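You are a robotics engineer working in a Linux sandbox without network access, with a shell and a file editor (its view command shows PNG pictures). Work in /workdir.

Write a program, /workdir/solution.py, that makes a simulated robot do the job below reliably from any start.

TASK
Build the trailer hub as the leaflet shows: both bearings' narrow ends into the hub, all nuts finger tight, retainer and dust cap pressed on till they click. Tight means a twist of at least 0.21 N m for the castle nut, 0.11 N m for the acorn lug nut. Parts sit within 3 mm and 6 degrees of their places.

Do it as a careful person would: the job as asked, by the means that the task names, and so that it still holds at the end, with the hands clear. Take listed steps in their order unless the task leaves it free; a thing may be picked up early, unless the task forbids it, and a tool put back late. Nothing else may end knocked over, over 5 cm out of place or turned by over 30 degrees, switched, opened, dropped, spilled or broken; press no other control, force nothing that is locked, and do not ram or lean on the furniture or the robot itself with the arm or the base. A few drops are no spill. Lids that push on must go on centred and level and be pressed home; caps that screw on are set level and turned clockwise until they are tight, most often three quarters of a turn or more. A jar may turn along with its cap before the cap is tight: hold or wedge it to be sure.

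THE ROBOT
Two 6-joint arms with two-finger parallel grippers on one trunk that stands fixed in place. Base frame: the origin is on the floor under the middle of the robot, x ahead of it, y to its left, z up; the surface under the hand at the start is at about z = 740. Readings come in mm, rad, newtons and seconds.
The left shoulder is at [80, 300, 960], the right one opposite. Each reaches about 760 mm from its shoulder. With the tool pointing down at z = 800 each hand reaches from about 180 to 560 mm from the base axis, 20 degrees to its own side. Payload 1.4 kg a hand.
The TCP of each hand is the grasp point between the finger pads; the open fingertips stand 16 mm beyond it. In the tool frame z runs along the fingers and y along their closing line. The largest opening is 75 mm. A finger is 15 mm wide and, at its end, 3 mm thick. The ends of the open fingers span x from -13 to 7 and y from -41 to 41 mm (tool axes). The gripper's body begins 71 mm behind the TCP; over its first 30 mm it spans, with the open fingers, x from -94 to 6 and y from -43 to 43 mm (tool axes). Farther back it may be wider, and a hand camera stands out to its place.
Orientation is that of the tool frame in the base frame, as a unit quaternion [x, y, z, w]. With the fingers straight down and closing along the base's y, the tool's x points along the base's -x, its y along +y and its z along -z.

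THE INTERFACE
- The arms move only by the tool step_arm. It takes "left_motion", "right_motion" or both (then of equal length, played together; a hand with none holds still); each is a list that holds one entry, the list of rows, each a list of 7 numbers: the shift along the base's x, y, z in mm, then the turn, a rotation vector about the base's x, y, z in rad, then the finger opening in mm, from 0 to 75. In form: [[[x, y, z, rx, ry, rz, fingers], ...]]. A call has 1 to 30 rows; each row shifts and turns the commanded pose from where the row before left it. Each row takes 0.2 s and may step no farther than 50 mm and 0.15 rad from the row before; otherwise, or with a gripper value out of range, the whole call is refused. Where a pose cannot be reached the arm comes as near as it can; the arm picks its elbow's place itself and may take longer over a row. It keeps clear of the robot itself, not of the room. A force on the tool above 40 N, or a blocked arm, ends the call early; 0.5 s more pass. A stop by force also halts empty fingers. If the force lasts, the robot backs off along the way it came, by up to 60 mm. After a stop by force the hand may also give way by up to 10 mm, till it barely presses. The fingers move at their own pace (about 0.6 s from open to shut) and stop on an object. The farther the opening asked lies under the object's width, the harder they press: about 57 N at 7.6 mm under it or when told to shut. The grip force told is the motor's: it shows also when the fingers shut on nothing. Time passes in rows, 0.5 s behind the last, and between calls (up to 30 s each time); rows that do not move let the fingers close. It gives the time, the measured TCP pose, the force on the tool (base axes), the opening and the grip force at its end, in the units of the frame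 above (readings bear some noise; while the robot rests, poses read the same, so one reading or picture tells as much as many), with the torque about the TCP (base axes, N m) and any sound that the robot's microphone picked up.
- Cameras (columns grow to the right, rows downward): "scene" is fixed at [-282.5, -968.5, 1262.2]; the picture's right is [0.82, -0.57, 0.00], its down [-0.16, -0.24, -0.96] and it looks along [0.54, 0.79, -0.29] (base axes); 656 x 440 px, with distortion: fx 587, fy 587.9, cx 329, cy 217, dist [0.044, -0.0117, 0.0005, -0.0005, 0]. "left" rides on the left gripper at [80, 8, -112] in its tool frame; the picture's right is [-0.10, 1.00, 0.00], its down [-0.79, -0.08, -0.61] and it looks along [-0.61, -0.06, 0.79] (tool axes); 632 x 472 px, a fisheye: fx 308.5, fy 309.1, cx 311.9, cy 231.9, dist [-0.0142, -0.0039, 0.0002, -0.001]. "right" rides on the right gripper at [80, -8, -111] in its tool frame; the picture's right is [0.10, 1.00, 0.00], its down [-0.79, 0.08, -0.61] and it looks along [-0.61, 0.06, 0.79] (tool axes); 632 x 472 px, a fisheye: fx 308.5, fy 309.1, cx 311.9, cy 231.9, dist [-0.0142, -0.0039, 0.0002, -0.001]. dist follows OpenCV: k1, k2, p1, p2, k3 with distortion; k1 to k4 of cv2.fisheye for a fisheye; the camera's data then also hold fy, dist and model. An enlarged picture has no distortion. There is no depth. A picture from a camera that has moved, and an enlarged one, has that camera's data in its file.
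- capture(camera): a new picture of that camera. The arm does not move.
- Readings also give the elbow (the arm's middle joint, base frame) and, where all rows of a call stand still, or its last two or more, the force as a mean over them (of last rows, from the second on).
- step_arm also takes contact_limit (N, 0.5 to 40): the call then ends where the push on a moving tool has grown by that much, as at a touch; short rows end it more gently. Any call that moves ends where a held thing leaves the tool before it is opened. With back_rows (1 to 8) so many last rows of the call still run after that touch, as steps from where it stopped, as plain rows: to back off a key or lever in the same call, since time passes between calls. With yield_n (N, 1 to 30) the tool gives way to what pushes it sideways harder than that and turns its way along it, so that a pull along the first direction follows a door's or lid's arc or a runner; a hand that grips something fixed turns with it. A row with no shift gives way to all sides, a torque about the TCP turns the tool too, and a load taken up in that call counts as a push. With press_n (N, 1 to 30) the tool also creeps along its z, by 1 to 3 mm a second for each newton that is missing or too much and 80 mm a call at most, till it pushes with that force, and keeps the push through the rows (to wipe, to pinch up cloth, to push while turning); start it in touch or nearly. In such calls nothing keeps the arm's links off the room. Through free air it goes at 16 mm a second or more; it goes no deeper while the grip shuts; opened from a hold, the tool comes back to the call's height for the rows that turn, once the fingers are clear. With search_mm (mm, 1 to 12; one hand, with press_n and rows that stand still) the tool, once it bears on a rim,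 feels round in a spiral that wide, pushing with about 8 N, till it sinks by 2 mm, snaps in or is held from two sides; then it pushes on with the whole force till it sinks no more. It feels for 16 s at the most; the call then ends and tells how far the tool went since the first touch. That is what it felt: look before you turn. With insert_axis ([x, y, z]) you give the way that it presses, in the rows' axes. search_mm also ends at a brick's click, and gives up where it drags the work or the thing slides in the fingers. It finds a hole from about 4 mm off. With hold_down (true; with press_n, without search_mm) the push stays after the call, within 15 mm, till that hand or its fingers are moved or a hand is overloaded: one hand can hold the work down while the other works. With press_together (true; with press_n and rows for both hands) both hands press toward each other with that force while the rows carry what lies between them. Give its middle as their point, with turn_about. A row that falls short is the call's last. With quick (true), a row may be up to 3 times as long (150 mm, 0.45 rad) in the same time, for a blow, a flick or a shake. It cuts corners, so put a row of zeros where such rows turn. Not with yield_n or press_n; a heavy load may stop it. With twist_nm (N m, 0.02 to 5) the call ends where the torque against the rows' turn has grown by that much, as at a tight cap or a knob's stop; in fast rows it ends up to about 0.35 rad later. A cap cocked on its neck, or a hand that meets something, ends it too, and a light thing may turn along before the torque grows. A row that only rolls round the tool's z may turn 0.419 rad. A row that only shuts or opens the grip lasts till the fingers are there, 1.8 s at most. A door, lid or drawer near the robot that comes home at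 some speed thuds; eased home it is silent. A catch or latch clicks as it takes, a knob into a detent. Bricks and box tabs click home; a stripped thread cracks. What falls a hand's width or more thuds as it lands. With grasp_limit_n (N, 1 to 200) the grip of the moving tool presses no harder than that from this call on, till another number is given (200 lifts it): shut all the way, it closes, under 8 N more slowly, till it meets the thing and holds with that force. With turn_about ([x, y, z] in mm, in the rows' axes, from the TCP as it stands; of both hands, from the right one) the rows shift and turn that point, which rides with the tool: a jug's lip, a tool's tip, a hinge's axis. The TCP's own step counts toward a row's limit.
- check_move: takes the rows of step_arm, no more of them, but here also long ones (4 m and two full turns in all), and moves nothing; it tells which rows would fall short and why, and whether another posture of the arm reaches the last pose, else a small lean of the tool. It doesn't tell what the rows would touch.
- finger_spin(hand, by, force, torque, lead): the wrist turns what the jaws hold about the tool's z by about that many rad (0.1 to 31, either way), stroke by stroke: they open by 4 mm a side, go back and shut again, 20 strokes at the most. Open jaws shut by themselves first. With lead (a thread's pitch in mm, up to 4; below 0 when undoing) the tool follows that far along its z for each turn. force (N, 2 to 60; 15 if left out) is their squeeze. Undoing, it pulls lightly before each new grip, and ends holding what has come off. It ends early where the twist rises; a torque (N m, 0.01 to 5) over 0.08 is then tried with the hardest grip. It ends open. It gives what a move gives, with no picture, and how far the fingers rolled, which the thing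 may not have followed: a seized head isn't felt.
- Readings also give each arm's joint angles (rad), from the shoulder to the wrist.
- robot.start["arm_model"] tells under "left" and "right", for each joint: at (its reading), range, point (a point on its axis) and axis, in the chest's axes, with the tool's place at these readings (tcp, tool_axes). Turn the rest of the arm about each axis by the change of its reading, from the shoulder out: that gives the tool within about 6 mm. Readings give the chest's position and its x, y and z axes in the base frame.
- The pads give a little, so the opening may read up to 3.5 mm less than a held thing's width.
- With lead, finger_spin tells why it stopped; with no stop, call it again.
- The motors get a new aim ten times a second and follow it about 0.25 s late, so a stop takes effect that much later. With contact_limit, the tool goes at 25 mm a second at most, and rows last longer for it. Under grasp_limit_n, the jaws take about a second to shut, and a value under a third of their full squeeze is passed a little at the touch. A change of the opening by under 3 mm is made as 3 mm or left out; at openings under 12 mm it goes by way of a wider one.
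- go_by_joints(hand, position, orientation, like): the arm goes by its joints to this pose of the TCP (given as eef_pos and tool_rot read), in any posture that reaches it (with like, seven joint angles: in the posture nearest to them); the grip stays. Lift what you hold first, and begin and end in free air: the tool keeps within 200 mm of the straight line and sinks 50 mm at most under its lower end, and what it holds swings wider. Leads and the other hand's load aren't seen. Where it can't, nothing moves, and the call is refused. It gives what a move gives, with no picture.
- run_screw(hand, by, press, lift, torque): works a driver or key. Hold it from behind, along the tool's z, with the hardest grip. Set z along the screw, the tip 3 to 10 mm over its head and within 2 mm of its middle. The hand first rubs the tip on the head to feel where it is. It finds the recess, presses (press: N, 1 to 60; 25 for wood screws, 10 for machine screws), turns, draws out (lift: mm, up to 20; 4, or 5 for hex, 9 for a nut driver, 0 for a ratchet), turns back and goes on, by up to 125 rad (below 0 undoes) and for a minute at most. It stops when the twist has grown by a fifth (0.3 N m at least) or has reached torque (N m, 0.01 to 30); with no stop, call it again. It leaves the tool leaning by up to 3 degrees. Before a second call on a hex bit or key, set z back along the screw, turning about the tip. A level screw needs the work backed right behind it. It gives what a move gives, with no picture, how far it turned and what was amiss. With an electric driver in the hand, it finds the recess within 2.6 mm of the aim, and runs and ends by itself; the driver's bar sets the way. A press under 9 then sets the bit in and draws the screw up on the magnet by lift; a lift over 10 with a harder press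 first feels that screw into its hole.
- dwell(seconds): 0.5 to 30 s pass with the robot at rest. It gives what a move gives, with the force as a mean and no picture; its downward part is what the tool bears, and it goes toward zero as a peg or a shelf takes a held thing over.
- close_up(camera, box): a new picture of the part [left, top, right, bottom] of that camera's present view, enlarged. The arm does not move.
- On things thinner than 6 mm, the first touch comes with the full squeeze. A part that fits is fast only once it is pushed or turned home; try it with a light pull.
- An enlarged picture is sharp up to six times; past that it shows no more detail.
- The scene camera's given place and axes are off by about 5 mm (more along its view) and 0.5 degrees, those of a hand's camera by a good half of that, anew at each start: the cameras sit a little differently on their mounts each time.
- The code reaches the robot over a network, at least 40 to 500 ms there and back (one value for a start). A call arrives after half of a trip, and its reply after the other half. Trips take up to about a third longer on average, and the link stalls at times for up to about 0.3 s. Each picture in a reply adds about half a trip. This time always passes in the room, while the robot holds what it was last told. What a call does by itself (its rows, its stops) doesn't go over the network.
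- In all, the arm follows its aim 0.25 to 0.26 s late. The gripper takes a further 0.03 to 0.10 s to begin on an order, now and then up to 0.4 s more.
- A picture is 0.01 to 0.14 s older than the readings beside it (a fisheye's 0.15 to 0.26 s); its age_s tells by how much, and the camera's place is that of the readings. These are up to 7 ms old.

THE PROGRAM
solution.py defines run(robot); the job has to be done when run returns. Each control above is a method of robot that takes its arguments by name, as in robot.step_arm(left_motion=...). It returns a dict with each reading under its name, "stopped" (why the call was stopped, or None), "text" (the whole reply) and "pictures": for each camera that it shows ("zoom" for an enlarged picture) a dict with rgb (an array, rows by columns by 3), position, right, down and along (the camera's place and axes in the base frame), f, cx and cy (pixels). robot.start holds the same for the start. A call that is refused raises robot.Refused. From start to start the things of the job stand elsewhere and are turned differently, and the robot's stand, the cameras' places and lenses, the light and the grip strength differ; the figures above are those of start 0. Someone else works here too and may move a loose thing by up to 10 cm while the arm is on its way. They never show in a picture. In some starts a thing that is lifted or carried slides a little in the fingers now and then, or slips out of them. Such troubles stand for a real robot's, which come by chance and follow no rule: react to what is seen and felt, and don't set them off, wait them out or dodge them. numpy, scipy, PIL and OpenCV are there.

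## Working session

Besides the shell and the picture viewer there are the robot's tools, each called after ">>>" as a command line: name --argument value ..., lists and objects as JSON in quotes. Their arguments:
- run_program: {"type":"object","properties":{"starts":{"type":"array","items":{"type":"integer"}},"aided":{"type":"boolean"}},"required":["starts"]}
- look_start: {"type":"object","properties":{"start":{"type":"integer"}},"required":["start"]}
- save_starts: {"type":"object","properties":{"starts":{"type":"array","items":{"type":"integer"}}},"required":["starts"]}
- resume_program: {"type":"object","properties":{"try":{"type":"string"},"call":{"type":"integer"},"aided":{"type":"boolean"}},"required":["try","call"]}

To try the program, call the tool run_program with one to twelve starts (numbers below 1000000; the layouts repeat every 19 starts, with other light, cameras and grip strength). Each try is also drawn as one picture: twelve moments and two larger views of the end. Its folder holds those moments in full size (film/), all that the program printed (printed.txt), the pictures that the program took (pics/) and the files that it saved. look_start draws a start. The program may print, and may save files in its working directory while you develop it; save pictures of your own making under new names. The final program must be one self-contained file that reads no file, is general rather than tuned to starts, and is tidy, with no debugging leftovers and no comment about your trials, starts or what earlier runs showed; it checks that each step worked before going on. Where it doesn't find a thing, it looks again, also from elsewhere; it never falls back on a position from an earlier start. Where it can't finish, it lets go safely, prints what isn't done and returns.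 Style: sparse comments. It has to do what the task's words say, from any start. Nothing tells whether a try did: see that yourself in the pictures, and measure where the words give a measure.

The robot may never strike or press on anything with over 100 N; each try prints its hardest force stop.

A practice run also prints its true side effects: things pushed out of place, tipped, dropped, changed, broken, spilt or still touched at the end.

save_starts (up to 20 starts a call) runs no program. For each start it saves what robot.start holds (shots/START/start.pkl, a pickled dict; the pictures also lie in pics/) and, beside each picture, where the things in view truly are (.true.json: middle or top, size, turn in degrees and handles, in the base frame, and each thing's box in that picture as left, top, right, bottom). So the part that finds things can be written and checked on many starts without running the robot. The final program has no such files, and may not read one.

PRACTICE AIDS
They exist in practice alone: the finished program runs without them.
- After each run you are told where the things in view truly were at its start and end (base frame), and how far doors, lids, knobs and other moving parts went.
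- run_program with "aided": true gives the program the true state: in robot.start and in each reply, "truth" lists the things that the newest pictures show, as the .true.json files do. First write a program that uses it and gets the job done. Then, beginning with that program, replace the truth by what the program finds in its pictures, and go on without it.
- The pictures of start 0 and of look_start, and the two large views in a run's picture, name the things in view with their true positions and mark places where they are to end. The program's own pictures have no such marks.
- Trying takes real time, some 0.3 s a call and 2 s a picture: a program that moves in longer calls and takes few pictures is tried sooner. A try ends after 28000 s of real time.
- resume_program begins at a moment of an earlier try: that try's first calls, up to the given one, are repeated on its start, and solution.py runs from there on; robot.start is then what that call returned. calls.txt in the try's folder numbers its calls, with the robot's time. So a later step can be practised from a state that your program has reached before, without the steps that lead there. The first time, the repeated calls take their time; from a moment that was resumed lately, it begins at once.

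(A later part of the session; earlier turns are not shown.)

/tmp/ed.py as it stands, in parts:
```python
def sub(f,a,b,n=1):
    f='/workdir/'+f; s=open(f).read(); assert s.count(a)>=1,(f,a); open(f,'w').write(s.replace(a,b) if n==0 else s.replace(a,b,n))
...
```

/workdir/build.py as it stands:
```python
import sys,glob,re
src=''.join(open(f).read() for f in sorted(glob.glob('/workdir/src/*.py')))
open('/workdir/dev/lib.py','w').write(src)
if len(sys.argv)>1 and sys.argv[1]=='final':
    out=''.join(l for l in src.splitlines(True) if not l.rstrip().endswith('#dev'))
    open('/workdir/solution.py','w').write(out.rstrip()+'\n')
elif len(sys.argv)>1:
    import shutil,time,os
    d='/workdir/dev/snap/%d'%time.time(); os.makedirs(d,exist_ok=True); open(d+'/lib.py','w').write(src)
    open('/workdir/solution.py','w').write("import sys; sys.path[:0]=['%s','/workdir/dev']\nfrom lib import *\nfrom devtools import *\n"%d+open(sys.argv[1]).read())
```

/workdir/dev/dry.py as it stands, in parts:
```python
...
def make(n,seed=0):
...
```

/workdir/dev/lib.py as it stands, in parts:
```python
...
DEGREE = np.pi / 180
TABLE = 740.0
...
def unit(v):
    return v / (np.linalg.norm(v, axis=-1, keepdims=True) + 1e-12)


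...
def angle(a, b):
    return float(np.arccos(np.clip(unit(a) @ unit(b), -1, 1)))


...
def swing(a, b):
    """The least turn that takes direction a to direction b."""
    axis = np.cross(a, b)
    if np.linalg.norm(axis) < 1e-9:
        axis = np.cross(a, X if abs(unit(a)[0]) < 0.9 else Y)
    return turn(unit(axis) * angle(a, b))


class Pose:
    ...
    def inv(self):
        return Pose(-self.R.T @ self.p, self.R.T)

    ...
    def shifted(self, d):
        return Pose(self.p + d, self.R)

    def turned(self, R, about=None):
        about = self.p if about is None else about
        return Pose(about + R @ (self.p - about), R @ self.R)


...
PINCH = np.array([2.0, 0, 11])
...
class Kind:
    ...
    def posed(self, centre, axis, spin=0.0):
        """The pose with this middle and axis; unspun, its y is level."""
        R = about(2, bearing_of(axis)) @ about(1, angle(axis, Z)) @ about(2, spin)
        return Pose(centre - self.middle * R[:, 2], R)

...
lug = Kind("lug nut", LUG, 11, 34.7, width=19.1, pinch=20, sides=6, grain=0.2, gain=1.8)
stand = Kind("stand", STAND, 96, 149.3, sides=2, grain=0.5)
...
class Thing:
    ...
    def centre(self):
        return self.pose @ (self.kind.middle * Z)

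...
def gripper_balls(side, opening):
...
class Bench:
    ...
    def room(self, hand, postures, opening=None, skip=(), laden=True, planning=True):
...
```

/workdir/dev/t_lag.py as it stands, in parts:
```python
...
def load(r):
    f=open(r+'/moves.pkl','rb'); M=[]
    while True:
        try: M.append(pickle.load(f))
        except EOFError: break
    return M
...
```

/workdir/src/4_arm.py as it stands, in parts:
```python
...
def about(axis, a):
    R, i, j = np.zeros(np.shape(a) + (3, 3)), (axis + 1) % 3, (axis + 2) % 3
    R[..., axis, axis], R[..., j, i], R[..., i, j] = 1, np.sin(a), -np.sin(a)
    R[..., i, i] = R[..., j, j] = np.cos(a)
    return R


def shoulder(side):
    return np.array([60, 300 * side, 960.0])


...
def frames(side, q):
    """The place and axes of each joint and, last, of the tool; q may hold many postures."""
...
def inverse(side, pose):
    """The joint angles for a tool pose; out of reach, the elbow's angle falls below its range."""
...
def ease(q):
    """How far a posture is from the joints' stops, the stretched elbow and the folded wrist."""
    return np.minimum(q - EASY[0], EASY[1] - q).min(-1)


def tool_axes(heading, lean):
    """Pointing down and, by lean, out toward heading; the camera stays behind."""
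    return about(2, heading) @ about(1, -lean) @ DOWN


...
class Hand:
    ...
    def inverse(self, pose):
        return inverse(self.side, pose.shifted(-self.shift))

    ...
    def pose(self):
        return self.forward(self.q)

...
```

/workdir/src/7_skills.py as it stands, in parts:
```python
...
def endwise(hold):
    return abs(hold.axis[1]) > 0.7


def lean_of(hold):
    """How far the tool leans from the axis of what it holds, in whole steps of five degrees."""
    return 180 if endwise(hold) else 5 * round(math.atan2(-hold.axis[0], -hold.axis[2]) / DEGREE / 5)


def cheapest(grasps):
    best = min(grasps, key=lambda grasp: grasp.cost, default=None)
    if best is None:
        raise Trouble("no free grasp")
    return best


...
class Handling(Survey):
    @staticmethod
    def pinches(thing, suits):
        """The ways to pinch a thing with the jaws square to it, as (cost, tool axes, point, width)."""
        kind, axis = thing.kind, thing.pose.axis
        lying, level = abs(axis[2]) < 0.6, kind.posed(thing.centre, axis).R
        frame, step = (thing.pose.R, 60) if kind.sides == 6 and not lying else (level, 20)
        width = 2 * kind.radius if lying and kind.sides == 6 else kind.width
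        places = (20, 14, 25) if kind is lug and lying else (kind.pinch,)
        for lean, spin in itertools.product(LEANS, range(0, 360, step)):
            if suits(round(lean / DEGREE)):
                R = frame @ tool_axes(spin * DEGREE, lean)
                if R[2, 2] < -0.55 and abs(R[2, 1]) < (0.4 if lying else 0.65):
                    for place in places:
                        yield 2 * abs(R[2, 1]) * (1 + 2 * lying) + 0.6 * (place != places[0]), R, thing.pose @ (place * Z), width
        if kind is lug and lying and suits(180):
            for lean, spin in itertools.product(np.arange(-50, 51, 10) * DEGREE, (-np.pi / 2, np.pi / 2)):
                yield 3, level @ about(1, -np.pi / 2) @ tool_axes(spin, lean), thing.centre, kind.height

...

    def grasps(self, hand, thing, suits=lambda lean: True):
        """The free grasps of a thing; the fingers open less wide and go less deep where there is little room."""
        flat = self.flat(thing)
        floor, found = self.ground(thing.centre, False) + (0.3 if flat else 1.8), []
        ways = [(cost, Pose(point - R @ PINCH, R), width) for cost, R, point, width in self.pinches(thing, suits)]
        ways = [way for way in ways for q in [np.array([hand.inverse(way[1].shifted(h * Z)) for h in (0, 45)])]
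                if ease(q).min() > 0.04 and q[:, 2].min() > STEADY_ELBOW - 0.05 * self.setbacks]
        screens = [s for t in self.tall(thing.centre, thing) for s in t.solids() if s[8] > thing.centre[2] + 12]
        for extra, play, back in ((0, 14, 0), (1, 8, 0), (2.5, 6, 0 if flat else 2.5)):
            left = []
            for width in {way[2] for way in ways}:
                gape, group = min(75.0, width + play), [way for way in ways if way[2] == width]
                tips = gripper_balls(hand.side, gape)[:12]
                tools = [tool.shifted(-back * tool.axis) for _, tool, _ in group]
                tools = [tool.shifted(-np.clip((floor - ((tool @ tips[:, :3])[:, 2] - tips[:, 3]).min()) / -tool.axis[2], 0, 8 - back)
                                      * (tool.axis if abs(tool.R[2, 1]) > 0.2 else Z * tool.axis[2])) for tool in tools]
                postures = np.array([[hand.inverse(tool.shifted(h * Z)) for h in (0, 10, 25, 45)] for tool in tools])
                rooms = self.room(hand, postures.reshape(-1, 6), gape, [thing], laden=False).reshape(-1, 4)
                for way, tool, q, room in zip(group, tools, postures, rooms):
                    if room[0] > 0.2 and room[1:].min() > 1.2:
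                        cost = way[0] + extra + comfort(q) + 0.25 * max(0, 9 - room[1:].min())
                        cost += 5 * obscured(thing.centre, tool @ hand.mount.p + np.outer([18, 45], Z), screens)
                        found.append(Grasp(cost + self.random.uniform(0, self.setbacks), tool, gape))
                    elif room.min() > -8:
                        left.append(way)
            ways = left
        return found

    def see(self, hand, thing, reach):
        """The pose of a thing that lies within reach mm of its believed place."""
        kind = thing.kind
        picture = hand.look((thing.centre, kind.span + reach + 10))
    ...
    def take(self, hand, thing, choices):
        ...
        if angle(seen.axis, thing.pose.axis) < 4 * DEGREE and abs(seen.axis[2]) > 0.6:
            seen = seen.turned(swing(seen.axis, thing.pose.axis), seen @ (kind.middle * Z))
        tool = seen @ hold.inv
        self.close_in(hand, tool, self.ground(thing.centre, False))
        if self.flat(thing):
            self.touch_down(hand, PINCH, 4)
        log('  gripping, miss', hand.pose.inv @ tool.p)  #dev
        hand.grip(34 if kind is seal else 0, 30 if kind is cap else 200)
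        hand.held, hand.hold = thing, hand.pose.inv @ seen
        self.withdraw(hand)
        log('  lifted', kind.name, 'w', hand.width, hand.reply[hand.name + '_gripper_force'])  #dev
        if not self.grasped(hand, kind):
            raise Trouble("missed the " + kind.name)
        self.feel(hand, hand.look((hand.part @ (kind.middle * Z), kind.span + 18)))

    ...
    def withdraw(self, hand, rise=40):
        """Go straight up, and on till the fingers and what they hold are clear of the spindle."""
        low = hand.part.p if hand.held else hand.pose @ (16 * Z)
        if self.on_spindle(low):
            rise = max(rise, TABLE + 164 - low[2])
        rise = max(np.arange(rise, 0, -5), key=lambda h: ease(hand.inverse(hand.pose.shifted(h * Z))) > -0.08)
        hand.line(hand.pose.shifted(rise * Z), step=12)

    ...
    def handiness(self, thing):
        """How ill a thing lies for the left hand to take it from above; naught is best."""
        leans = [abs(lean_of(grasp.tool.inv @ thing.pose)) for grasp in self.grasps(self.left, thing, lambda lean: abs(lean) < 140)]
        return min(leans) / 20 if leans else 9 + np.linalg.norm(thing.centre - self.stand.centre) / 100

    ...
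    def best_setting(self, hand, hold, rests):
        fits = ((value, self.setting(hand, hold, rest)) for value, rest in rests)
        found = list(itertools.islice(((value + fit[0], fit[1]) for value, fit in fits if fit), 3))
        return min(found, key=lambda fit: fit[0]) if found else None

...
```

```bash
cd /workdir; cat src/9_run.py; cat dev/x18.py; cat dev/dry.py
```

```text
# ---------------------------------------------------------------- the job

MISHAPS = (Trouble, ArithmeticError, LookupError, ValueError, cv2.error)


class Job(Assembly):
    def __init__(self, robot):
        super().__init__(robot)
        self.steps = leaflet()

    def candidates(self, kind):
        """The loose things of a kind; for want of one bearing, the other is taken as lying upside down."""
        if kind in self.lacking() and (kind is not lug or all(t.kind is not lug for t in self.things)):
            self.survey()
        bearings = [t for t in self.things if t.kind in (inner, outer)]
        if kind in (inner, outer) and bearings and all(t.kind is not kind for t in bearings):
            bearings[-1].kind, bearings[-1].pose = kind, bearings[-1].pose @ Pose(kind.height * Z, about(0, np.pi))
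        things = [t for t in self.things if t.kind is kind]
        if not things:
            raise Trouble("cannot find the " + kind.name)
        return things

    def shift(self, things, worth):
        """Move the first of some things that can be got at or else one that hems them in."""
        def apart(other):
            return min(np.linalg.norm(other.centre - thing.centre) for thing in things) - other.kind.span

        for thing in things + [t for t in sorted(self.things, key=apart) if t not in things and apart(t) < 110]:
            with contextlib.suppress(Blocked):
                return self.restage(thing, worth if thing in things else self.handiness)
        raise Blocked("cannot get at the " + things[0].kind.name)

    def clear_round_spindle(self):
        """Take away what would be hard to reach once the hub is on."""
        for _ in range(2):
            self.mounted += [Thing(hub, self.stand.pose @ Pose(57.5 * Z)), Thing(cap, self.stand.pose @ Pose(128.5 * Z))]
            near = [t for t in self.things if t.kind is not hub for apart in [np.linalg.norm((t.centre - self.stand.centre)[:2])]
                    if apart < 100 or (apart < 220 and all(len(self.grasps(hand, t)) < 6 for hand in self.hands))]
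            del self.mounted[-2:]
            for thing in near:
                with contextlib.suppress(Blocked):
                    self.restage(thing, self.handiness)

    def fetch(self, step):
        """Get a step's part into the left hand, held so that it can go on."""
        direct, anyhow = self.mountable(step, 50 if step.kind is lug else 37), self.mountable(step, 50)

        def worth(thing):
            options = direct(thing)
            return cheapest(options).cost if options else 9 + self.handiness(thing)

        for moves in range(6):
            things = sorted(self.candidates(step.kind), key=lambda t: worth(t) + self.random.uniform(0, 3 * self.setbacks))
            for choices in (direct, anyhow)[:1 + (moves > 1 or self.setbacks > 0)]:
                if choices(things[0]):
                    return self.take(self.left, things[0], choices)
            self.shift(things, worth)
        raise Trouble("cannot get the " + step.kind.name + " ready")

    def spot(self, step, least):
        """The pose on its axis in which a step's part shows from here, if it does."""
        hand, kind = self.left, step.kind
        picture = hand.look((self.base(step) @ (110 * Z), 100 if kind is not lug else 130))
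        if kind is hub:
            target, others = self.stand.pose, self.screens(hand) + [(STAND[4:5], self.stand.pose)]
        else:
            try:
                target = self.sight(hand, step, picture)
            except Trouble:
                return None
            shift = target @ self.base(step).inv
            others = self.screens(hand) + [(STAND[4:5], shift @ self.stand.pose)] * (kind not in (cap, lug)) + [
                (t.kind.shape, shift @ t.pose) for t in self.mounted if t.kind is (cap if kind is lug else hub)]
        heights = np.arange(step.seat, (step.mouth or 100) + 6, 7)
        guesses = [pose for h in heights for pose in kind.spins(target @ Pose(h * Z))]
        pose, score = locate(picture, kind, guesses, 9, (4, 0.06), others, tries=5)
        if score < 0.55 and kind is not hub:
            guesses = [kind.posed(target @ ((h + kind.middle + 4) * Z), axis, spin) for h in heights[-3:]
                       for axis in axes_at((16, 32), 8) for spin in (0, np.pi / 6)[:1 + bool(kind.sides)]]
            cocked = locate(picture, kind, guesses, 9, (4, 0.1), others, tries=6)
            pose, score = cocked if cocked[1] > max(score + 0.1, 0.5) else (pose, score)
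        if score > least:
            seen, ray = target.inv @ pose, unit(pose.p - picture.pose.p) @ target.R
            height = seen.p[2] if kind is hub else self.height_seen(pose, kind, target, picture, 0.1)
            log('  inspect', kind.name, 'height', height, 'seat', step.seat, seen.p, 'tilt', angle(seen.axis, Z) / DEGREE, score)  #dev
            if angle(seen.axis, Z) > 8 * DEGREE:
                return self.base(step) @ seen
            if height > step.seat - 2.5 or kind is hub:
                return self.base(step) @ seen.shifted(ray * (height - seen.p[2]) / ray[2])

    def sits(self, step, pose, highest):
        """Whether a part lies level on its axis, below a height."""
        seen = self.base(step).inv @ pose
        return seen.p[2] < highest and angle(seen.axis, Z) < 8 * DEGREE and np.linalg.norm(seen.p[:2]) < (9 if step.kind is hub else 4)

    def inspect(self, step, highest, least=0.4):
        """The pose of a step's part, or None; what looks amiss from here is looked at from elsewhere too."""
        hand, poses = self.left, []
        for variant in range(4):
            steep = angle(hand.eye.p - self.base(step) @ (step.seat * Z), Z) < 22 * DEGREE
            if variant or steep or np.linalg.norm(hand.pose.p - self.base(step) @ (step.over * Z)) > 70:
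                self.face(hand, step, variant)
            poses += filter(None, [self.spot(step, least)])
            if len(poses) > 1 or (poses and self.sits(step, poses[0], highest)):
                break
        return poses[-1] if poses else None

    def face(self, hand, step, variant):
        """Bring the camera to where it has a step's place in clear view."""
        point = self.base(step) @ ((step.seat + 10) * Z)
        ahead = bearing_of(point - shoulder(hand.side)) + (0, -0.6, 0.6, 0)[variant]
        views = itertools.product(range(190, 320, 25), range(20, 56, 5), np.arange(-8, 9) * 0.25)
        for far, slant, aside in sorted(views, key=lambda v: v[0] / 8 + abs(v[1] - 40) + 20 * abs(v[2])):
            pose = self.viewpoint(hand, point, far, slant * DEGREE, ahead + aside)
            if self.usable(hand, pose) and not (step.kind is lug and self.behind_cap(point, pose @ hand.mount.p)):
                hand.opening = 75.0
                return self.travel(hand, pose)
        raise Trouble("no view of the " + step.kind.name)

    def judge(self, step, aim, highest):
        """Tell whether a part has come down to a height; if it is askew, or above another, it counts as loose again."""
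        pose = self.inspect(step, aim)
        thing, self.started = self.started, None
        if pose is None:
            raise Missing(thing)
        thing.pose = pose
        if not self.sits(step, pose, highest):
            self.things.append(thing)
            raise Trouble("the " + step.kind.name + " sits askew")
        self.started = thing
        return self.sits(step, pose, aim)

    def fit(self, step):
        """Take a step on from wherever it stands, and check it."""
        hand, kind, clicks = self.left, step.kind, step.kind in (retainer, cap)
        if not self.started:
            if kind is hub and not hand.held:
                self.clear_round_spindle()
                self.calibrate(hand)
            if not hand.held:
                self.fetch(step)
            hand.clicked &= not clicks
            self.bring_on(step)
            if step.twist:
                self.start_thread(step)
            self.started = hand.held
            self.things.remove(self.started)
            # The fingers that hold the outer bearing have little room in the hub's mouth.
            self.let_go(hand, 30, 2 if kind is outer else 9)
        thing, highest = self.started, step.low + 4 if step.twist or clicks else step.seat + 3.5
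        self.judge(step, highest, highest)
        if step.twist:
            self.screw(step, thing)
        if clicks and not hand.clicked:
            self.press_home(step)
        if (step.twist or clicks) and not self.judge(step, step.seat + 2.5, highest):
            hand.clicked &= not clicks
            raise Trouble("the " + kind.name + " is not home")
        if clicks and not hand.clicked and self.setbacks < 2:
            raise Trouble("the " + kind.name + " has not clicked")
        thing.pose = Pose(self.base(step) @ (step.seat * Z), about(2, bearing_of(thing.pose.R[:, 0])))
        self.mounted.append(thing)
        step.thing, self.started, self.hub = thing, None, thing if kind is hub else self.hub
        hand.clicked |= clicks

    def recover(self, step, trouble):
        """Get clear, and find out anew where things are."""
        lost = [(trouble.thing, trouble.thing.centre)] if isinstance(trouble, Missing) else []

        def check(hand):
            hand.call("dwell", seconds=0.5)
            if hand.held and not self.grasped(hand, hand.held.kind):
                lost.append((hand.held, hand.pose.p))
                hand.held = None

        for hand in self.hands:
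            if hand.held or hand.pose.p[2] < TABLE + 175:
                check(hand)
                if not hand.held and hand.opening < hand.width:
                    hand.grip(hand.width + 10)
                with contextlib.suppress(Trouble):
                    self.withdraw(hand, 30)
                check(hand)
        for hand in self.hands:
            if hand.held:
                keep = hand is self.left and hand.held.kind is step.kind and self.setbacks % 2 and "badly" not in str(trouble)
                try:
                    self.feel(hand, hand.look((hand.part @ (hand.held.kind.middle * Z), hand.held.kind.span + 25)))
                except Trouble:
                    keep = False
                if not keep:
                    self.set_down(hand)
        for thing, point in lost:
            self.things = [t for t in self.things if t is not thing]
            self.started = None if thing is self.started else self.started
            due, near = thing.kind is step.kind, np.linalg.norm((point - self.base(step).p)[:2]) < 45
            if due and near and self.setbacks % 3 and self.inspect(step, 200, 0.52):
                self.started = thing
                continue
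            self.survey(first=[point])
            if due and thing.kind in self.lacking() and self.inspect(step, 200, 0.45):
                self.started = thing

    def set_down(self, hand):
        hand.held.pose = hand.part
        self.put(hand, self.rests(hand.held, self.handiness))

    def persist(self, step):
        trouble = None
        for self.setbacks in range(12):
            try:
                if trouble:
                    self.recover(step, trouble)
                return self.fit(step)
            except MISHAPS as again:
                trouble = again
                import traceback; log('TROUBLE', step.kind.name, self.setbacks, repr(trouble), [f.name for f in traceback.extract_tb(again.__traceback__)][1:]); self.checkpoint('trouble')  #dev
        raise trouble

    def build(self):
        for hand in self.hands:
            hand.anchor()
            hand.line(hand.pose.shifted([0, 0, 950 - hand.pose.p[2]]))
        for last in (False, False, True):
            try:
                self.get_bearings()
                break
            except MISHAPS:
                import traceback; log('TROUBLE bearings', traceback.format_exc())  #dev
                if last:
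                    raise
        self.survey()
        self.checkpoint('surveyed')  #dev
        self.assemble()

    def undone(self):
        return [step for step in self.steps if not step.thing]

    def assemble(self):
        capping = next(step for step in self.steps if step.kind is cap)
        for _ in range(2 * len(self.steps)):
            if not self.undone():
                return
            log('STEP', len(self.mounted), self.undone()[0].kind.name)  #dev
            self.persist(self.undone()[0])
            if capping.thing and not self.left.clicked:
                self.started, capping.thing = capping.thing, None
                self.mounted.remove(self.started)
            self.checkpoint('step%d' % (len(self.mounted) - 1))  #dev

    def checkpoint(self, name):  #dev
        pass  #dev

    def leave(self):
        """Set down what is held and draw both hands back."""
        for hand in self.hands:
            with contextlib.suppress(*MISHAPS):
                if hand.held:
                    self.withdraw(hand)
                    self.set_down(hand)
        for hand in self.hands:
            with contextlib.suppress(*MISHAPS):
                self.make_way(hand)


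def run(robot):
    job = Job(robot)
    try:
        job.build()
    except MISHAPS as mishap:
        print("Stopped:", mishap)
    job.leave()
    if job.undone():
        print("Not fitted:", ", ".join(step.kind.name for step in job.undone()))
from aid import *
import devtools, traceback, time, os
class Abort(Exception): pass
def wall():
    open('tick','w').close(); return os.stat('tick').st_mtime
class Timed(Counter):
    def __getattr__(s,k):
        f=Counter.__getattr__(s,k)
        def g(**kw):
            if wall()-T0[0]>WALL*60: raise Abort('wall')
            return f(**kw)
        return g
class Dev(Job):
    troubles=0
    def checkpoint(self,name):
        if name=='trouble':
            self.troubles+=1; name='trouble%d'%self.troubles
        try: save(self,name)
        except Exception as e: log('nosave',repr(e))
        log('WALL',int(wall()-T0[0]))
        if self.troubles>=LIMIT or len(self.mounted)>=UPTO: raise Abort(name)
LIMIT,UPTO,WALL,T0=8,10,95,[0]
def run(robot):
    T0[0]=wall(); job=Dev(Timed(robot))
    try:
        try: job.build(); print('DONE troubles',job.troubles,'cpu',int(time.process_time()))
        except MISHAPS as t: print('Stopped',t,len(job.mounted)); log(traceback.format_exc())
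        job.leave()
    except Exception as e:
        log(traceback.format_exc()); print('END',repr(e),len(job.mounted),'troubles',job.troubles,'min',int((wall()-T0[0])/60))
import sys,os,time,pickle,types,traceback; sys.path.insert(0,'/workdir/dev')
import lib,devtools,aid,fake
from lib import *
os.makedirs('/tmp/dry',exist_ok=True); os.chdir('/tmp/dry')
TRUTH=pickle.load(open('/workdir/dev/truth.pkl','rb')); hub.weight=0
def send(h,aims,**o):
    B=h.B; qs=[]
    for a in aims:
        f=friction(h.side,h.read); h.read=np.clip(h.read,a+SAG-f,a+SAG+f); qs.append(h.q)
    h.aim=np.array(aims[-1]); B.t+=.2*len(aims)+.7; h.reply=dict(h.reply)
    h.reply[h.name+'_gripper_width']=max(h.opening,B.nut.kind.width-.6) if B.nut else h.opening if h.opening not in (0,34) else (h.held or B.aimed).kind.width
    skip=[t for t in B.things if np.linalg.norm(t.pose@(t.kind.pinch*Z)-h.pose@PINCH)<(14 if t.kind is not hub else 30)]
    if len(qs)>2 and h.opening>0:
        r=B.room(h,np.array(qs),h.width,skip,laden=False).min()
        if r<-3.6: B.bumps.append((round(float(r)),B.step,[f.name for f in traceback.extract_stack()][-5:-2]))
Hand.send=send; Hand.anchor=lambda h:None; Hand.call=lambda h,*a,**k:None
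Hand.look=lambda h,*s: (setattr(h.B,'pics',h.B.pics+1),types.SimpleNamespace(pose=h.eye))[1]
Hand.push=lambda h,f,p: setattr(h,'clicked',True)
class Dry(Job):
    nut=aimed=None; step=None
    def survey(s,first=()): raise Trouble('survey asked')
    def calibrate(s,h): pass
    def see(s,hand,thing,reach,picture=None,others=()): s.pics+=1; s.aimed=thing; return thing.pose
    def feel(s,*a): pass
    def grasped(s,h,k): return True
    def sight(s,hand,step,picture): return s.base(step)
    def inspect(s,step,highest,least=0): return Pose(s.base(step)@(step.seat*Z),s.started.pose.R)
    def touch_down(s,hand,point,most,step=4):
        if hand.held: hand.line(hand.pose.shifted(-8*Z))
    def restage(s,t,w): super().restage(t,w); s.notes.append('re:'+t.kind.name[:3])
    def bring_on(s,step): s.notes.append('%s%+d'%(step.kind.name[:3].upper(),lean_of(s.left.hold))); super().bring_on(step)
    def stroke(s,hand,step,arc):
        super().stroke(hand,step,arc); s.turned+=arc; return s.turned>4
    def tighten(s,hand,step): super().tighten(hand,step); return True
    def screw(s,step,nut):
        s.nut,s.turned=nut,0; w=s.wrench(step); s.notes.append('w%d/%d'%(w.gape-step.kind.width+.1,w.span/DEGREE+.1)); super().screw(step,nut); s.nut=None
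    def fit(s,step): s.step=step.kind.name; s.turned=0; super().fit(step)
    def recover(s,step,t):
        s.notes.append('!!'+str(t))
        if s.setbacks>2: raise SystemError
        super().recover(step,t)
def make(n,seed=0):
    B=Dry(fake.Fake(n)); B.random=np.random.default_rng(seed); B.t=B.pics=0; B.notes=[]; B.bumps=[]; devtools.D.clock=lambda:B.t
    for h in B.hands: h.B=B
    B.stand=Thing(stand,Pose([*aid.STANDS[n],TABLE])); B.mat=GRID[...,0]>235; B.unknown=[solid([860,200,0],0,1000,(100,240))]; rnd=np.random.default_rng(seed)
    for t in TRUTH[n]:
        k=aid.kind_of(t); c=np.array(t['centre'],float)
        if 'board' in t['name']: B.board=Thing(board,Pose([*c[:2],TABLE],about(2,t['yaw']*DEGREE)))
        elif 'leaflet' in t['name']:
            R=about(2,((t['yaw']+45)%90-45)*DEGREE); x,y,_=R.T@c; x-=min(t['size'][:2])/2+5
            B.unknown=[solid(R@[x+100+14*j,y,TABLE],0,40*j+40,(100-14*j,240),bearing_of(R[:,0])) for j in range(7)]
        elif k:
            tilt=t['tilt'] if k is not outer else 180-t['tilt']
            B.things.append(Thing(k,k.posed(c,about(2,(t['yaw']+(90 if k is lug else 0))*DEGREE+np.pi*seed)@about(1,tilt*DEGREE)@Z,np.pi/6 if k is lug else rnd.uniform(0,6))))
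    for t in B.things:
        if .1<angle(t.pose.axis,Z)<1 and t.kind is not lug:
            ups=[a for a in np.arange(36)*10*DEGREE if B.ground(t.centre+about(2,a)@X*t.kind.radius)>TABLE]
            if ups: t.pose=t.kind.posed(t.centre,about(2,bearing_of(-sum(about(2,a)@X for a in ups)))@about(1,angle(t.pose.axis,Z))@Z)
    for h in B.hands: h.read=inverse(h.side,Pose([380,300*h.side,1000],DOWN))
    return B
if __name__=='__main__':
  seed=int(sys.argv[1])
  for n in map(int,sys.argv[2:]):
    os.makedirs('/tmp/dry/%d'%n,exist_ok=True); os.chdir('/tmp/dry/%d'%n); open('log.txt','w'); B=make(n,seed); t0=time.process_time()
    try: B.assemble(); B.leave(); res='OK'
    except Exception as e: res='FAIL '+repr(e); log(traceback.format_exc())
    print(n,len(B.things)+len(B.mounted),res,'t%d p%d cpu%d'%(B.t,B.pics,time.process_time()-t0),' '.join(B.notes)[:330],'BUMPS %s'%sorted(B.bumps)[:1] if B.bumps else '',flush=True)
```

```bash
cd /workdir; python3 build.py; cd dev; (python3 dry.py 0 6 &  python3 dry.py 0 9; wait); grep -E "restage|TROUBLE|put" /tmp/dry/6/log.txt | cut -c1-220 | head -30; python3 - <<'E'
import pickle
T=pickle.load(open('truth.pkl','rb'))
for n in (6,9):
    print(n,[(t['name'][:9],[round(c) for c in t['centre']],t.get('tilt'),t.get('yaw')) for t in T[n]])
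E
```

```text
9 13 FAIL SystemError() t775 p113 cpu36 GRE-25 INN+25 HUB+25 OUT+35 re:was WAS+25 re:cas CAS+25 w15/140 re:ret RET+25 DUS+25 LUG-45 w10/150 LUG-45 w10/190 re:lug LUG+35 w15/40 re:lug LUG+15 w15/180 !!cannot get at the lug nut !!cannot get at the lug nut !!cannot get at the lug nut BUMPS [(-8, 'castle nut', ['fit', 'screw', 'screw'])]
6 13 FAIL SystemError() t750 p115 cpu39 re:gre GRE-15 INN+15 re:ret re:lug HUB+15 OUT+15 WAS+25 CAS+15 w15/190 RET+15 DUS+15 LUG-35 w15/190 re:lug LUG-35 w15/190 re:lug LUG-35 w15/190 re:lug LUG-35 w10/190 !!cannot get at the lug nut !!cannot get at the lug nut !!cannot get at the lug nut 
   0.0 restage grease seal [ 565. -181.  750.] [(1.9, 'right')] rests [1.29 1.36 1.49 1.54 1.6  1.66]
  28.7   put grease seal [292.   38.  744.8] [-0. -0.  1.]
 111.3 restage retainer [563. 272. 747.] [(0.4, 'left')] rests [0.   0.03 0.07 0.1  0.13 0.17]
 133.8   put retainer [380.   478.01 747.3 ] [ 0. -0.  1.]
 133.8 restage lug nut [579. 209. 750.] [(2.7, 'left')] rests [0.   0.07 0.13 0.2  0.27 0.33]
 157.3   put lug nut [446.02  60.03 759.85] [-0.93  0.36 -0.  ]
 442.5 restage lug nut [ 276. -135.  750.] [(5.4, 'left'), (4.7, 'right')] rests [0.44 0.49 0.49 0.61 0.62 0.8 ]
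 470.9   put lug nut [358.03 -71.96 759.85] [-0.95  0.3  -0.  ]
 540.9 restage lug nut [572. 103. 750.] [(9.3, 'left'), (9.1, 'right')] rests [0.22 0.31 0.36 0.44 0.49 0.59]
 574.0   put lug nut [402.17  16.1  759.85] [0.06 1.   0.  ]
 644.4 restage lug nut [574. -44. 759.] [(8.4, 'left'), (7.5, 'right')] rests [0.27 0.29 0.37 0.45 0.52 0.57]
 678.3   put lug nut [467.93  16.05 759.85] [0.36 0.93 0.  ]
 748.7 TROUBLE lug nut 0 Blocked('cannot get at the lug nut') ['fit', 'fit', 'fetch', 'shift']
 750.4 TROUBLE lug nut 1 Blocked('cannot get at the lug nut') ['fit', 'fit', 'fetch', 'shift']
 750.4 TROUBLE lug nut 2 Blocked('cannot get at the lug nut') ['fit', 'fit', 'fetch', 'shift']
6 [('hub greas', [565, -181, 750], 13, -1.0), ('tapered h', [425, -31, 757], 0, 97.0), ('alloy whe', [516, 407, 777], 0, -84.0), ('tapered h', [368, -85, 757], 180, -104.0), ('spindle w', [448, -116, 759], 0, -104.0), ('castle nu', [309, 294, 748], 0, 5.0), ('nut retai', [563, 272, 747], 0, -95.0), ('hub dust ', [295, 384, 758], 0, -32.0), ('acorn lug', [380, 323, 755], 124, -99.0), ('acorn lug', [276, -135, 750], 93, 104.0), ('acorn lug', [574, -44, 759], 90, -126.0), ('acorn lug', [579, 209, 750], 93, 30.0), ('acorn lug', [572, 103, 750], 92, -111.0), ('hub parts', [459, -31, 749], 0, -104.0), ('leaflet', [766, 227, 873], 0, -95.0)]
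9 [('hub greas', [484, -97, 755], 0, 73.0), ('tapered h', [360, 23, 747], 0, 165.0), ('alloy whe', [570, 272, 777], 0, -132.0), ('tapered h', [457, -170, 757], 180, -92.0), ('spindle w', [542, -182, 759], 0, -92.0), ('castle nu', [390, -290, 748], 0, -36.0), ('nut retai', [679, -275, 747], 0, -16.0), ('hub dust ', [372, 270, 758], 0, -11.0), ('acorn lug', [576, -55, 760], 93, -17.0), ('acorn lug', [675, 19, 750], 93, -161.0), ('acorn lug', [395, -133, 750], 93, -35.0), ('acorn lug', [345, -89, 750], 93, -159.0), ('acorn lug', [390, -209, 750], 93, 67.0), ('hub parts', [534, -97, 749], 0, -92.0)]
```

```bash
cd /workdir/dev; cat > t_b6.py <<'E'
from dry import *
n=int(sys.argv[1]); xy=np.array(list(map(float,sys.argv[2:4])))
B=make(n,0); open('log.txt','w')
th=min(B.things,key=lambda t:np.linalg.norm(t.centre[:2]-xy))
print(th.centre,th.pose.axis,B.stand.pose.p)
for on in (0,1):
    if on:
        B.things=[th]; B.mounted+= [Thing(hub, B.stand.pose @ Pose(57.5 * Z)), Thing(cap, B.stand.pose @ Pose(128.5 * Z))]
    for sb in (0,2,4,7):
      B.setbacks=sb
      for h in B.hands:
        g=B.grasps(h,th)
        rests=B.rests(th,B.handiness) if g and sb==0 else None
        print(on,sb,h.name,[(lean_of(x.tool.inv@th.pose),round(x.cost,1),round(h.inverse(x.tool)[2],2),rests and bool(B.best_setting(h,x.tool.inv@th.pose,rests))) for x in g][:12],len(g))
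E
python3 t_b6.py 6 380 323; python3 t_b6.py 9 675 19
```

```text
[380. 323. 755.] [ 0.82 -0.13 -0.56] [480. 275. 740.]
0 0 left [(125, np.float64(2.4), np.float64(1.93), True), (125, np.float64(3.7), np.float64(2.02), True), (125, np.float64(2.1), np.float64(1.83), True), (125, np.float64(2.4), np.float64(1.85), True), (135, np.float64(0.1), np.float64(2.12), True), (135, np.float64(0.7), np.float64(2.14), True), (135, np.float64(1.1), np.float64(2.11), True), (135, np.float64(1.8), np.float64(2.2), True), (135, np.float64(2.4), np.float64(2.23), True), (135, np.float64(2.4), np.float64(2.19), True), (135, np.float64(1.8), np.float64(2.05), True), (135, np.float64(2.4), np.float64(2.07), True)] 47
0 0 right [] 0
0 2 left [(125, np.float64(3.0), np.float64(1.93), None), (125, np.float64(5.7), np.float64(2.02), None), (125, np.float64(2.3), np.float64(1.83), None), (125, np.float64(3.4), np.float64(1.85), None), (135, np.float64(0.5), np.float64(2.12), None), (135, np.float64(2.1), np.float64(2.14), None), (135, np.float64(2.1), np.float64(2.11), None), (135, np.float64(3.5), np.float64(2.2), None), (135, np.float64(3.9), np.float64(2.23), None), (135, np.float64(3.9), np.float64(2.19), None), (135, np.float64(2.4), np.float64(2.05), None), (135, np.float64(2.7), np.float64(2.07), None)] 47
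0 2 right [] 0
0 4 left [(125, np.float64(3.0), np.float64(1.93), None), (125, np.float64(4.3), np.float64(2.02), None), (125, np.float64(6.0), np.float64(1.83), None), (125, np.float64(2.6), np.float64(1.85), None), (135, np.float64(0.6), np.float64(2.12), None), (135, np.float64(4.6), np.float64(2.14), None), (135, np.float64(4.9), np.float64(2.11), None), (135, np.float64(3.2), np.float64(2.2), None), (135, np.float64(2.8), np.float64(2.23), None), (135, np.float64(4.9), np.float64(2.19), None), (135, np.float64(3.5), np.float64(2.05), None), (135, np.float64(6.2), np.float64(2.07), None)] 47
0 4 right [] 0
0 7 left [(125, np.float64(6.3), np.float64(1.93), None), (125, np.float64(4.7), np.float64(2.02), None), (125, np.float64(8.0), np.float64(1.83), None), (125, np.float64(4.4), np.float64(1.85), None), (135, np.float64(0.2), np.float64(2.12), None), (135, np.float64(5.8), np.float64(2.14), None), (135, np.float64(7.9), np.float64(2.11), None), (135, np.float64(8.1), np.float64(2.2), None), (135, np.float64(2.7), np.float64(2.23), None), (135, np.float64(5.7), np.float64(2.19), None), (135, np.float64(3.1), np.float64(2.05), None), (135, np.float64(4.5), np.float64(2.07), None)] 47
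0 7 right [] 0
1 0 left [(155, np.float64(1.4), np.float64(2.53), False), (155, np.float64(3.1), np.float64(2.6), False), (155, np.float64(2.6), np.float64(2.46), False), (155, np.float64(2.3), np.float64(2.47), False), (155, np.float64(3.7), np.float64(2.45), False), (165, np.float64(0.1), np.float64(2.68), False), (165, np.float64(0.7), np.float64(2.7), False), (165, np.float64(0.7), np.float64(2.67), False), (165, np.float64(2.0), np.float64(2.74), False), (165, np.float64(2.7), np.float64(2.75), False), (165, np.float64(2.6), np.float64(2.73), False), (165, np.float64(1.7), np.float64(2.64), False)] 23
1 0 right [] 0
1 2 left [(155, np.float64(1.9), np.float64(2.53), None), (155, np.float64(4.5), np.float64(2.6), None), (155, np.float64(2.9), np.float64(2.46), None), (155, np.float64(3.3), np.float64(2.47), None), (155, np.float64(4.8), np.float64(2.45), None), (165, np.float64(1.8), np.float64(2.68), None), (165, np.float64(2.0), np.float64(2.7), None), (165, np.float64(1.5), np.float64(2.67), None), (165, np.float64(3.9), np.float64(2.74), None), (165, np.float64(3.8), np.float64(2.75), None), (165, np.float64(3.3), np.float64(2.73), None), (165, np.float64(2.2), np.float64(2.64), None)] 23
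1 2 right [] 0
1 4 left [(155, np.float64(4.2), np.float64(2.53), None), (155, np.float64(4.5), np.float64(2.6), None), (155, np.float64(4.4), np.float64(2.46), None), (155, np.float64(3.4), np.float64(2.47), None), (155, np.float64(4.2), np.float64(2.45), None), (165, np.float64(3.0), np.float64(2.68), None), (165, np.float64(4.6), np.float64(2.7), None), (165, np.float64(1.7), np.float64(2.67), None), (165, np.float64(2.8), np.float64(2.74), None), (165, np.float64(4.8), np.float64(2.75), None), (165, np.float64(3.6), np.float64(2.73), None), (165, np.float64(2.2), np.float64(2.64), None)] 23
1 4 right [] 0
1 7 left [(155, np.float64(1.9), np.float64(2.53), None), (155, np.float64(5.6), np.float64(2.6), None), (155, np.float64(7.3), np.float64(2.46), None), (155, np.float64(9.2), np.float64(2.47), None), (155, np.float64(7.2), np.float64(2.45), None), (165, np.float64(4.0), np.float64(2.68), None), (165, np.float64(6.7), np.float64(2.7), None), (165, np.float64(1.9), np.float64(2.67), None), (165, np.float64(6.7), np.float64(2.74), None), (165, np.float64(4.4), np.float64(2.75), None), (165, np.float64(5.6), np.float64(2.73), None), (165, np.float64(5.9), np.float64(2.64), None)] 23
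1 7 right [] 0
[675.  19. 750.] [ 0.33 -0.94 -0.05] [535. 145. 740.]
0 0 left [] 0
0 0 right [] 0
0 2 left [] 0
0 2 right [] 0
0 4 left [] 0
0 4 right [] 0
0 7 left [] 0
0 7 right [] 0
1 0 left [] 0
1 0 right [] 0
1 2 left [] 0
1 2 right [] 0
1 4 left [] 0
1 4 right [] 0
1 7 left [] 0
1 7 right [] 0
```

```bash
cd /workdir/dev; grep -h "^ *[0-9.]* calibrate" ../runs/050_*/log.txt | tail -3 | cut -c1-200; cat > t_far.py <<'E'
from dry import *
B=make(9,0); open('log.txt','w')
th=min(B.things,key=lambda t:np.linalg.norm(t.centre[:2]-[675,19]))
B.things=[th]
def best(h,skews,places,tilt,endw=False):
    out=[]
    for sk in skews:
        level=about(2,sk*DEGREE)@lug.posed(th.centre,th.pose.axis).R
        for lean in np.arange(-180,180,5)*DEGREE:
            for spin in range(0,360,10):
                R=(level@about(1,-np.pi/2) if endw else level)@tool_axes(spin*DEGREE,lean)
                if endw and spin not in (90,270): continue
                if R[2,2]<-.5 and abs(R[2,1])<tilt:
                    for pl in places:
                        tool=Pose(th.pose@(pl*Z)-R@PINCH,R)
                        q=h.inverse(tool)
                        if abs(q[5])>2 or q[2]<-.4: continue
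                        p=[frames(h.side,q)]
                        balls=gripper_balls(h.side,32); z=((tool@balls[:,:3])[:,2]-balls[:,3]).min()
                        if z<TABLE-2: continue
                        # margin: how far the lug may lie farther
                        d=unit((th.centre-shoulder(h.side))*[1,1,0])
                        for lim,k in ((.59,0),(.45,1)):
                            m=[e for e in range(-20,50,2) if h.inverse(tool.shifted(e*d))[2]>lim]
                            if m: out.append((k,m[-1],sk,round(angle(R[:,2],-Z)/DEGREE),round(R[2,1],2),pl))
    return [max([o for o in out if o[0]==k],default=None) for k in (0,1)]
for h in B.hands:
    print(h.name,best(h,[0],[20,14,25],.4))
    print(h.name,best(h,[0],[9,28],.55))
    print(h.name,best(h,[-25,25],[9,28],.4))
    print(h.name,best(h,[-25,25],[9,28],.55))
    print(h.name,'end',best(h,[0,-15,15],[17],.4,True))
E
python3 t_far.py
```

```text
 126.4 calibrate left [-0.04 -0.26 -0.64  1.83 -0.87  2.42] [446.83 245.53  -0.01 419.56  18.95  -1.59] rms [0.98 0.31 0.54 0.52 0.63 0.41]
 126.4 calibrate left [-0.03 -0.27 -0.64  1.79 -0.87  2.54] [446.8  245.28  -0.01 419.82  18.63  -1.59] rms [0.95 0.39 0.59 0.54 0.64 0.39]
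 326.2 calibrate left [-0.   -0.06 -0.84  1.74 -0.86  2.59] [448.51 245.29  -0.01 420.82  17.74  -1.59] rms [0.81 0.69 0.53 0.56 0.68 0.47]
left [(0, -6, 0, 53, np.float64(0.17), 14), (1, -2, 0, 53, np.float64(0.17), 14)]
left [(0, -4, 0, 53, np.float64(0.17), 9), (1, 2, 0, 53, np.float64(0.17), 9)]
left [(0, 26, 25, 53, np.float64(0.17), 9), (1, 32, 25, 53, np.float64(0.17), 9)]
left [(0, 26, 25, 53, np.float64(0.17), 9), (1, 32, 25, 53, np.float64(0.17), 9)]
left end [(0, -10, -15, 50, np.float64(0.05), 17), (1, -6, -15, 50, np.float64(0.05), 17)]
right [None, None]
right [None, None]
right [None, None]
right [None, None]
right end [(0, -2, 0, 50, np.float64(0.05), 17), (1, 2, 0, 50, np.float64(0.05), 17)]
```

```bash
cd /workdir; cat /tmp/ed.py; cat > /tmp/e1.py <<'E'
import sys; sys.path.insert(0,'/tmp')
from ed import *
sub('src/7_skills.py','''    def pinches(thing, suits):
        """The ways to pinch a thing with the jaws square to it, as (cost, tool axes, point, width)."""
        kind, axis = thing.kind, thing.pose.axis
        lying, level = abs(axis[2]) < 0.6, kind.posed(thing.centre, axis).R
''','''    def pinches(thing, suits, skew):
        """The ways to pinch a thing with the jaws square to it but for skew, as (cost, tool axes, point, width)."""
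        kind, axis = thing.kind, thing.pose.axis
        lying, level = abs(axis[2]) < 0.6, about(2, skew) @ kind.posed(thing.centre, axis).R
''')
sub('src/7_skills.py','''        width = 2 * kind.radius if lying and kind.sides == 6 else kind.width
''','''        width = 2 * kind.radius + 25 * abs(skew) if lying and kind.sides == 6 else kind.width
''')
sub('src/7_skills.py','''        if kind is lug and lying and suits(180):
''','''        if kind is lug and lying and suits(180) and not skew:
''')
sub('src/7_skills.py','''    def grasps(self, hand, thing, suits=lambda lean: True):
''','''    def grasps(self, hand, thing, suits=lambda lean: True, skew=0.0):
''')
sub('src/7_skills.py','''in self.pinches(thing, suits)]''','''in self.pinches(thing, suits, skew)]''')
sub('src/7_skills.py','''            ways = left
        return found
''','''            ways = left
        if len(found) < 3 and not skew and thing.kind is lug and np.linalg.norm((thing.centre - shoulder(hand.side))[:2]) > 620:
            # At arm's length the jaws may come askew; they turn the nut square as they shut.
            found += [grasp._replace(cost=grasp.cost + 6) for skew in (-0.42, 0.42) for grasp in self.grasps(hand, thing, suits, skew)]
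        return found
''')
sub('src/7_skills.py','''        hand.held, hand.hold = thing, hand.pose.inv @ seen
        self.withdraw(hand)
''','''        hand.held, hand.hold = thing, hand.pose.inv @ seen
        if kind is lug and not endwise(hand.hold):
            hand.hold = hand.hold.turned(swing(hand.hold.axis, hand.hold.axis * [1, 0, 1]), PINCH)
        self.withdraw(hand)
''')
sub('src/9_run.py','''all(len(self.grasps(hand, t)) < 6 for hand in self.hands))]''','''all(len(self.grasps(hand, t, from_above)) < 6 for hand in self.hands))]''')
sub('src/7_skills.py','''self.grasps(self.left, thing, lambda lean: abs(lean) < 140)]''','''self.grasps(self.left, thing, from_above)]''')
sub('src/7_skills.py','''def cheapest(grasps):''','''def from_above(lean):
    return abs(lean) < 140


def cheapest(grasps):''')
E
python3 /tmp/e1.py; sed -i 's/STANDS *= *{/STANDS={/' dev/aid.py; grep -n "STANDS" dev/aid.py | head -3; python3 build.py; cd dev; (python3 dry.py 0 6 &  python3 dry.py 0 9; wait)
```

```text
def sub(f,a,b,n=1):
    f='/workdir/'+f; s=open(f).read(); assert s.count(a)>=1,(f,a); open(f,'w').write(s.replace(a,b) if n==0 else s.replace(a,b,n))
def cut(f,a,b,new):
    f='/workdir/'+f; s=open(f).read(); i=s.index(a); j=s.index(b,i+1) if b else len(s); open(f,'w').write(s[:i]+new+s[j:])
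3:STANDS=[(445,97),(505,150),(400,250),(445,150),(500,300),(490,310),(480,275),(510,215),(455,285),(535,145),(430,280),(450,140),(500,210),(440,100),(435,150),(455,100),(500,150),(490,220),(440,260)]
9 13 FAIL SystemError() t776 p113 cpu37 GRE-25 INN+25 HUB+25 OUT+35 re:was WAS+25 re:cas CAS+25 w15/140 re:ret RET+25 DUS+25 LUG-45 w10/150 LUG-45 w10/190 re:lug LUG+35 w15/40 re:lug LUG+15 w15/180 !!cannot get at the lug nut !!cannot get at the lug nut !!cannot get at the lug nut BUMPS [(-8, 'castle nut', ['fit', 'screw', 'screw'])]
6 13 OK t868 p132 cpu40 re:gre GRE-15 INN+15 re:ret re:lug re:lug HUB+15 OUT+15 WAS+25 CAS+15 w15/190 RET+15 DUS+15 LUG-45 w15/190 re:lug LUG+15 w15/190 re:lug LUG-35 w15/190 re:lug LUG-35 w10/190 re:lug LUG-35 w10/190 
```

```bash
cd /workdir/dev; cat > t_far2.py <<'E'
from dry import *
B=make(9,0); open('log.txt','w')
th=min(B.things,key=lambda t:np.linalg.norm(t.centre[:2]-[675,19]))
B.things=[th]; h=B.left
print(B.unknown[0])
for sk in (-.42,.42):
    ways=[(c,Pose(p-R@PINCH,R),w) for c,R,p,w in B.pinches(th,lambda l:True,sk)]
    o=[]
    for c,t,w in ways:
        q=np.array([h.inverse(t.shifted(z*Z)) for z in (0,45)])
        if q[:,2].min()>.5: o.append((round(angle(t.axis,-Z)/DEGREE),round(t.R[2,1],2),q[:,2].round(2),ease(q).round(2),B.room(h,q,w+14,[th]).round(1)))
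    print(sk,len(ways)); [print(x) for x in o]
E
python3 t_far2.py
```

```text
[860, 200, 1.0, 0.0, 100, 240, 0, 0, 1000]
-0.42 216
0.42 216
(54, np.float64(0.34), array([1.06, 1.12]), array([-1., -1.]), array([-32.7, -13.7], dtype=float32))
(54, np.float64(0.34), array([1.09, 1.15]), array([-0.99, -0.99]), array([-32.3, -11.7], dtype=float32))
(54, np.float64(0.34), array([1.03, 1.1 ]), array([-1., -1.]), array([-37.2, -16.1], dtype=float32))
(52, np.float64(0.0), array([1.19, 1.24]), array([-0.76, -0.76]), array([-28.8, -27.6], dtype=float32))
(52, np.float64(0.0), array([1.22, 1.27]), array([-0.75, -0.75]), array([-30.2, -30.2], dtype=float32))
(52, np.float64(0.0), array([1.16, 1.22]), array([-0.77, -0.77]), array([-31.8, -24.6], dtype=float32))
(54, np.float64(-0.34), array([1.29, 1.35]), array([-0.52, -0.52]), array([-32.6, -31.4], dtype=float32))
(54, np.float64(-0.34), array([1.32, 1.37]), array([-0.52, -0.52]), array([-37.4, -37.4], dtype=float32))
(54, np.float64(-0.34), array([1.27, 1.32]), array([-0.53, -0.53]), array([-32.9, -26.5], dtype=float32))
(46, np.float64(0.34), array([0.77, 0.81]), array([-0.88, -0.88]), array([-20.1,   8.4], dtype=float32))
(46, np.float64(0.34), array([0.82, 0.85]), array([-0.87, -0.87]), array([-18.1,   6.4], dtype=float32))
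(46, np.float64(0.34), array([0.73, 0.77]), array([-0.88, -0.88]), array([-21.1,   9.8], dtype=float32))
(42, np.float64(0.0), array([1.03, 1.06]), array([-0.71, -0.71]), array([-25.5, -10.4], dtype=float32))
(42, np.float64(0.0), array([1.07, 1.09]), array([-0.7, -0.7]), array([-25. , -14.1], dtype=float32))
(42, np.float64(0.0), array([1.  , 1.03]), array([-0.72, -0.72]), array([-25.8,  -6.9], dtype=float32))
(46, np.float64(-0.34), array([1.21, 1.24]), array([-0.52, -0.52]), array([-14.2, -10.7], dtype=float32))
(46, np.float64(-0.34), array([1.24, 1.27]), array([-0.52, -0.52]), array([-19.8, -16.7], dtype=float32))
(46, np.float64(-0.34), array([1.18, 1.22]), array([-0.53, -0.53]), array([-14.5,  -5.7], dtype=float32))
(32, np.float64(0.0), array([0.72, 0.71]), array([-0.68, -0.68]), array([-6.2, 16.8], dtype=float32))
(32, np.float64(0.0), array([0.77, 0.77]), array([-0.67, -0.67]), array([-5.8, 13.2], dtype=float32))
(32, np.float64(0.0), array([0.66, 0.66]), array([-0.68, -0.68]), array([-6.4, 20.1], dtype=float32))
(37, np.float64(-0.34), array([1.04, 1.04]), array([-0.55, -0.55]), array([-9.1, 16.1], dtype=float32))
(37, np.float64(-0.34), array([1.08, 1.08]), array([-0.54, -0.54]), array([-7.4, 10.9], dtype=float32))
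(37, np.float64(-0.34), array([1.  , 1.01]), array([-0.55, -0.55]), array([-9.4, 20.6], dtype=float32))
(29, np.float64(-0.34), array([0.68, 0.66]), array([-0.59, -0.59]), array([-7.1, 29. ], dtype=float32))
(29, np.float64(-0.34), array([0.75, 0.73]), array([-0.58, -0.58]), array([-7.5, 29.3], dtype=float32))
(29, np.float64(-0.34), array([0.62, 0.59]), array([-0.59, -0.59]), array([-6.9, 28.7], dtype=float32))
(46, np.float64(0.34), array([0.63, 0.6 ]), array([0.08, 0.05]), array([-14.7,  20.4], dtype=float32))
(46, np.float64(0.34), array([0.71, 0.68]), array([0.16, 0.13]), array([-16.7,  15.8], dtype=float32))
(46, np.float64(0.34), array([0.55, 0.51]), array([ 0.  , -0.04]), array([-13.1,  24.3], dtype=float32))
(52, np.float64(0.0), array([0.73, 0.72]), array([0.18, 0.17]), array([-5.5,  0.8], dtype=float32))
(52, np.float64(0.0), array([0.79, 0.78]), array([0.24, 0.23]), array([-5.2,  0.3], dtype=float32))
(52, np.float64(0.0), array([0.68, 0.67]), array([0.13, 0.12]), array([-5.8,  1.4], dtype=float32))
(54, np.float64(0.34), array([1.02, 1.03]), array([0.47, 0.48]), array([-7.4,  2.2], dtype=float32))
(54, np.float64(0.34), array([1.06, 1.07]), array([0.51, 0.52]), array([-7. ,  1.9], dtype=float32))
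(54, np.float64(0.34), array([0.99, 0.99]), array([0.44, 0.44]), array([-7.6,  2.6], dtype=float32))
```

```bash
cd /workdir/dev; sed -i 's/(535,145)/(550,150)/' aid.py; cat > t_far2.py <<'E'
from dry import *
B=make(9,0); open('log.txt','w')
th=min(B.things,key=lambda t:np.linalg.norm(t.centre[:2]-[675,19]))
for h in B.hands:
  for sk in (-.75,-.6,-.42,-.2,0.001,.2,.42,.6,.75):
    r=[]
    for e in (-15,0,15):
        h.shift=np.array([e,0,0.])
        g=B.grasps(h,th,skew=sk); r.append((len(g),[(round(angle(x.tool.axis,-Z)/DEGREE),round(float(x.tool.R[2,1]),2),round(float(h.inverse(x.tool)[2]),2)) for x in sorted(g,key=lambda x:x.cost)[:1]]))
    if any(x[0] for x in r): print(h.name,sk,r)
E
python3 t_far2.py
```

```text
(no output)
```

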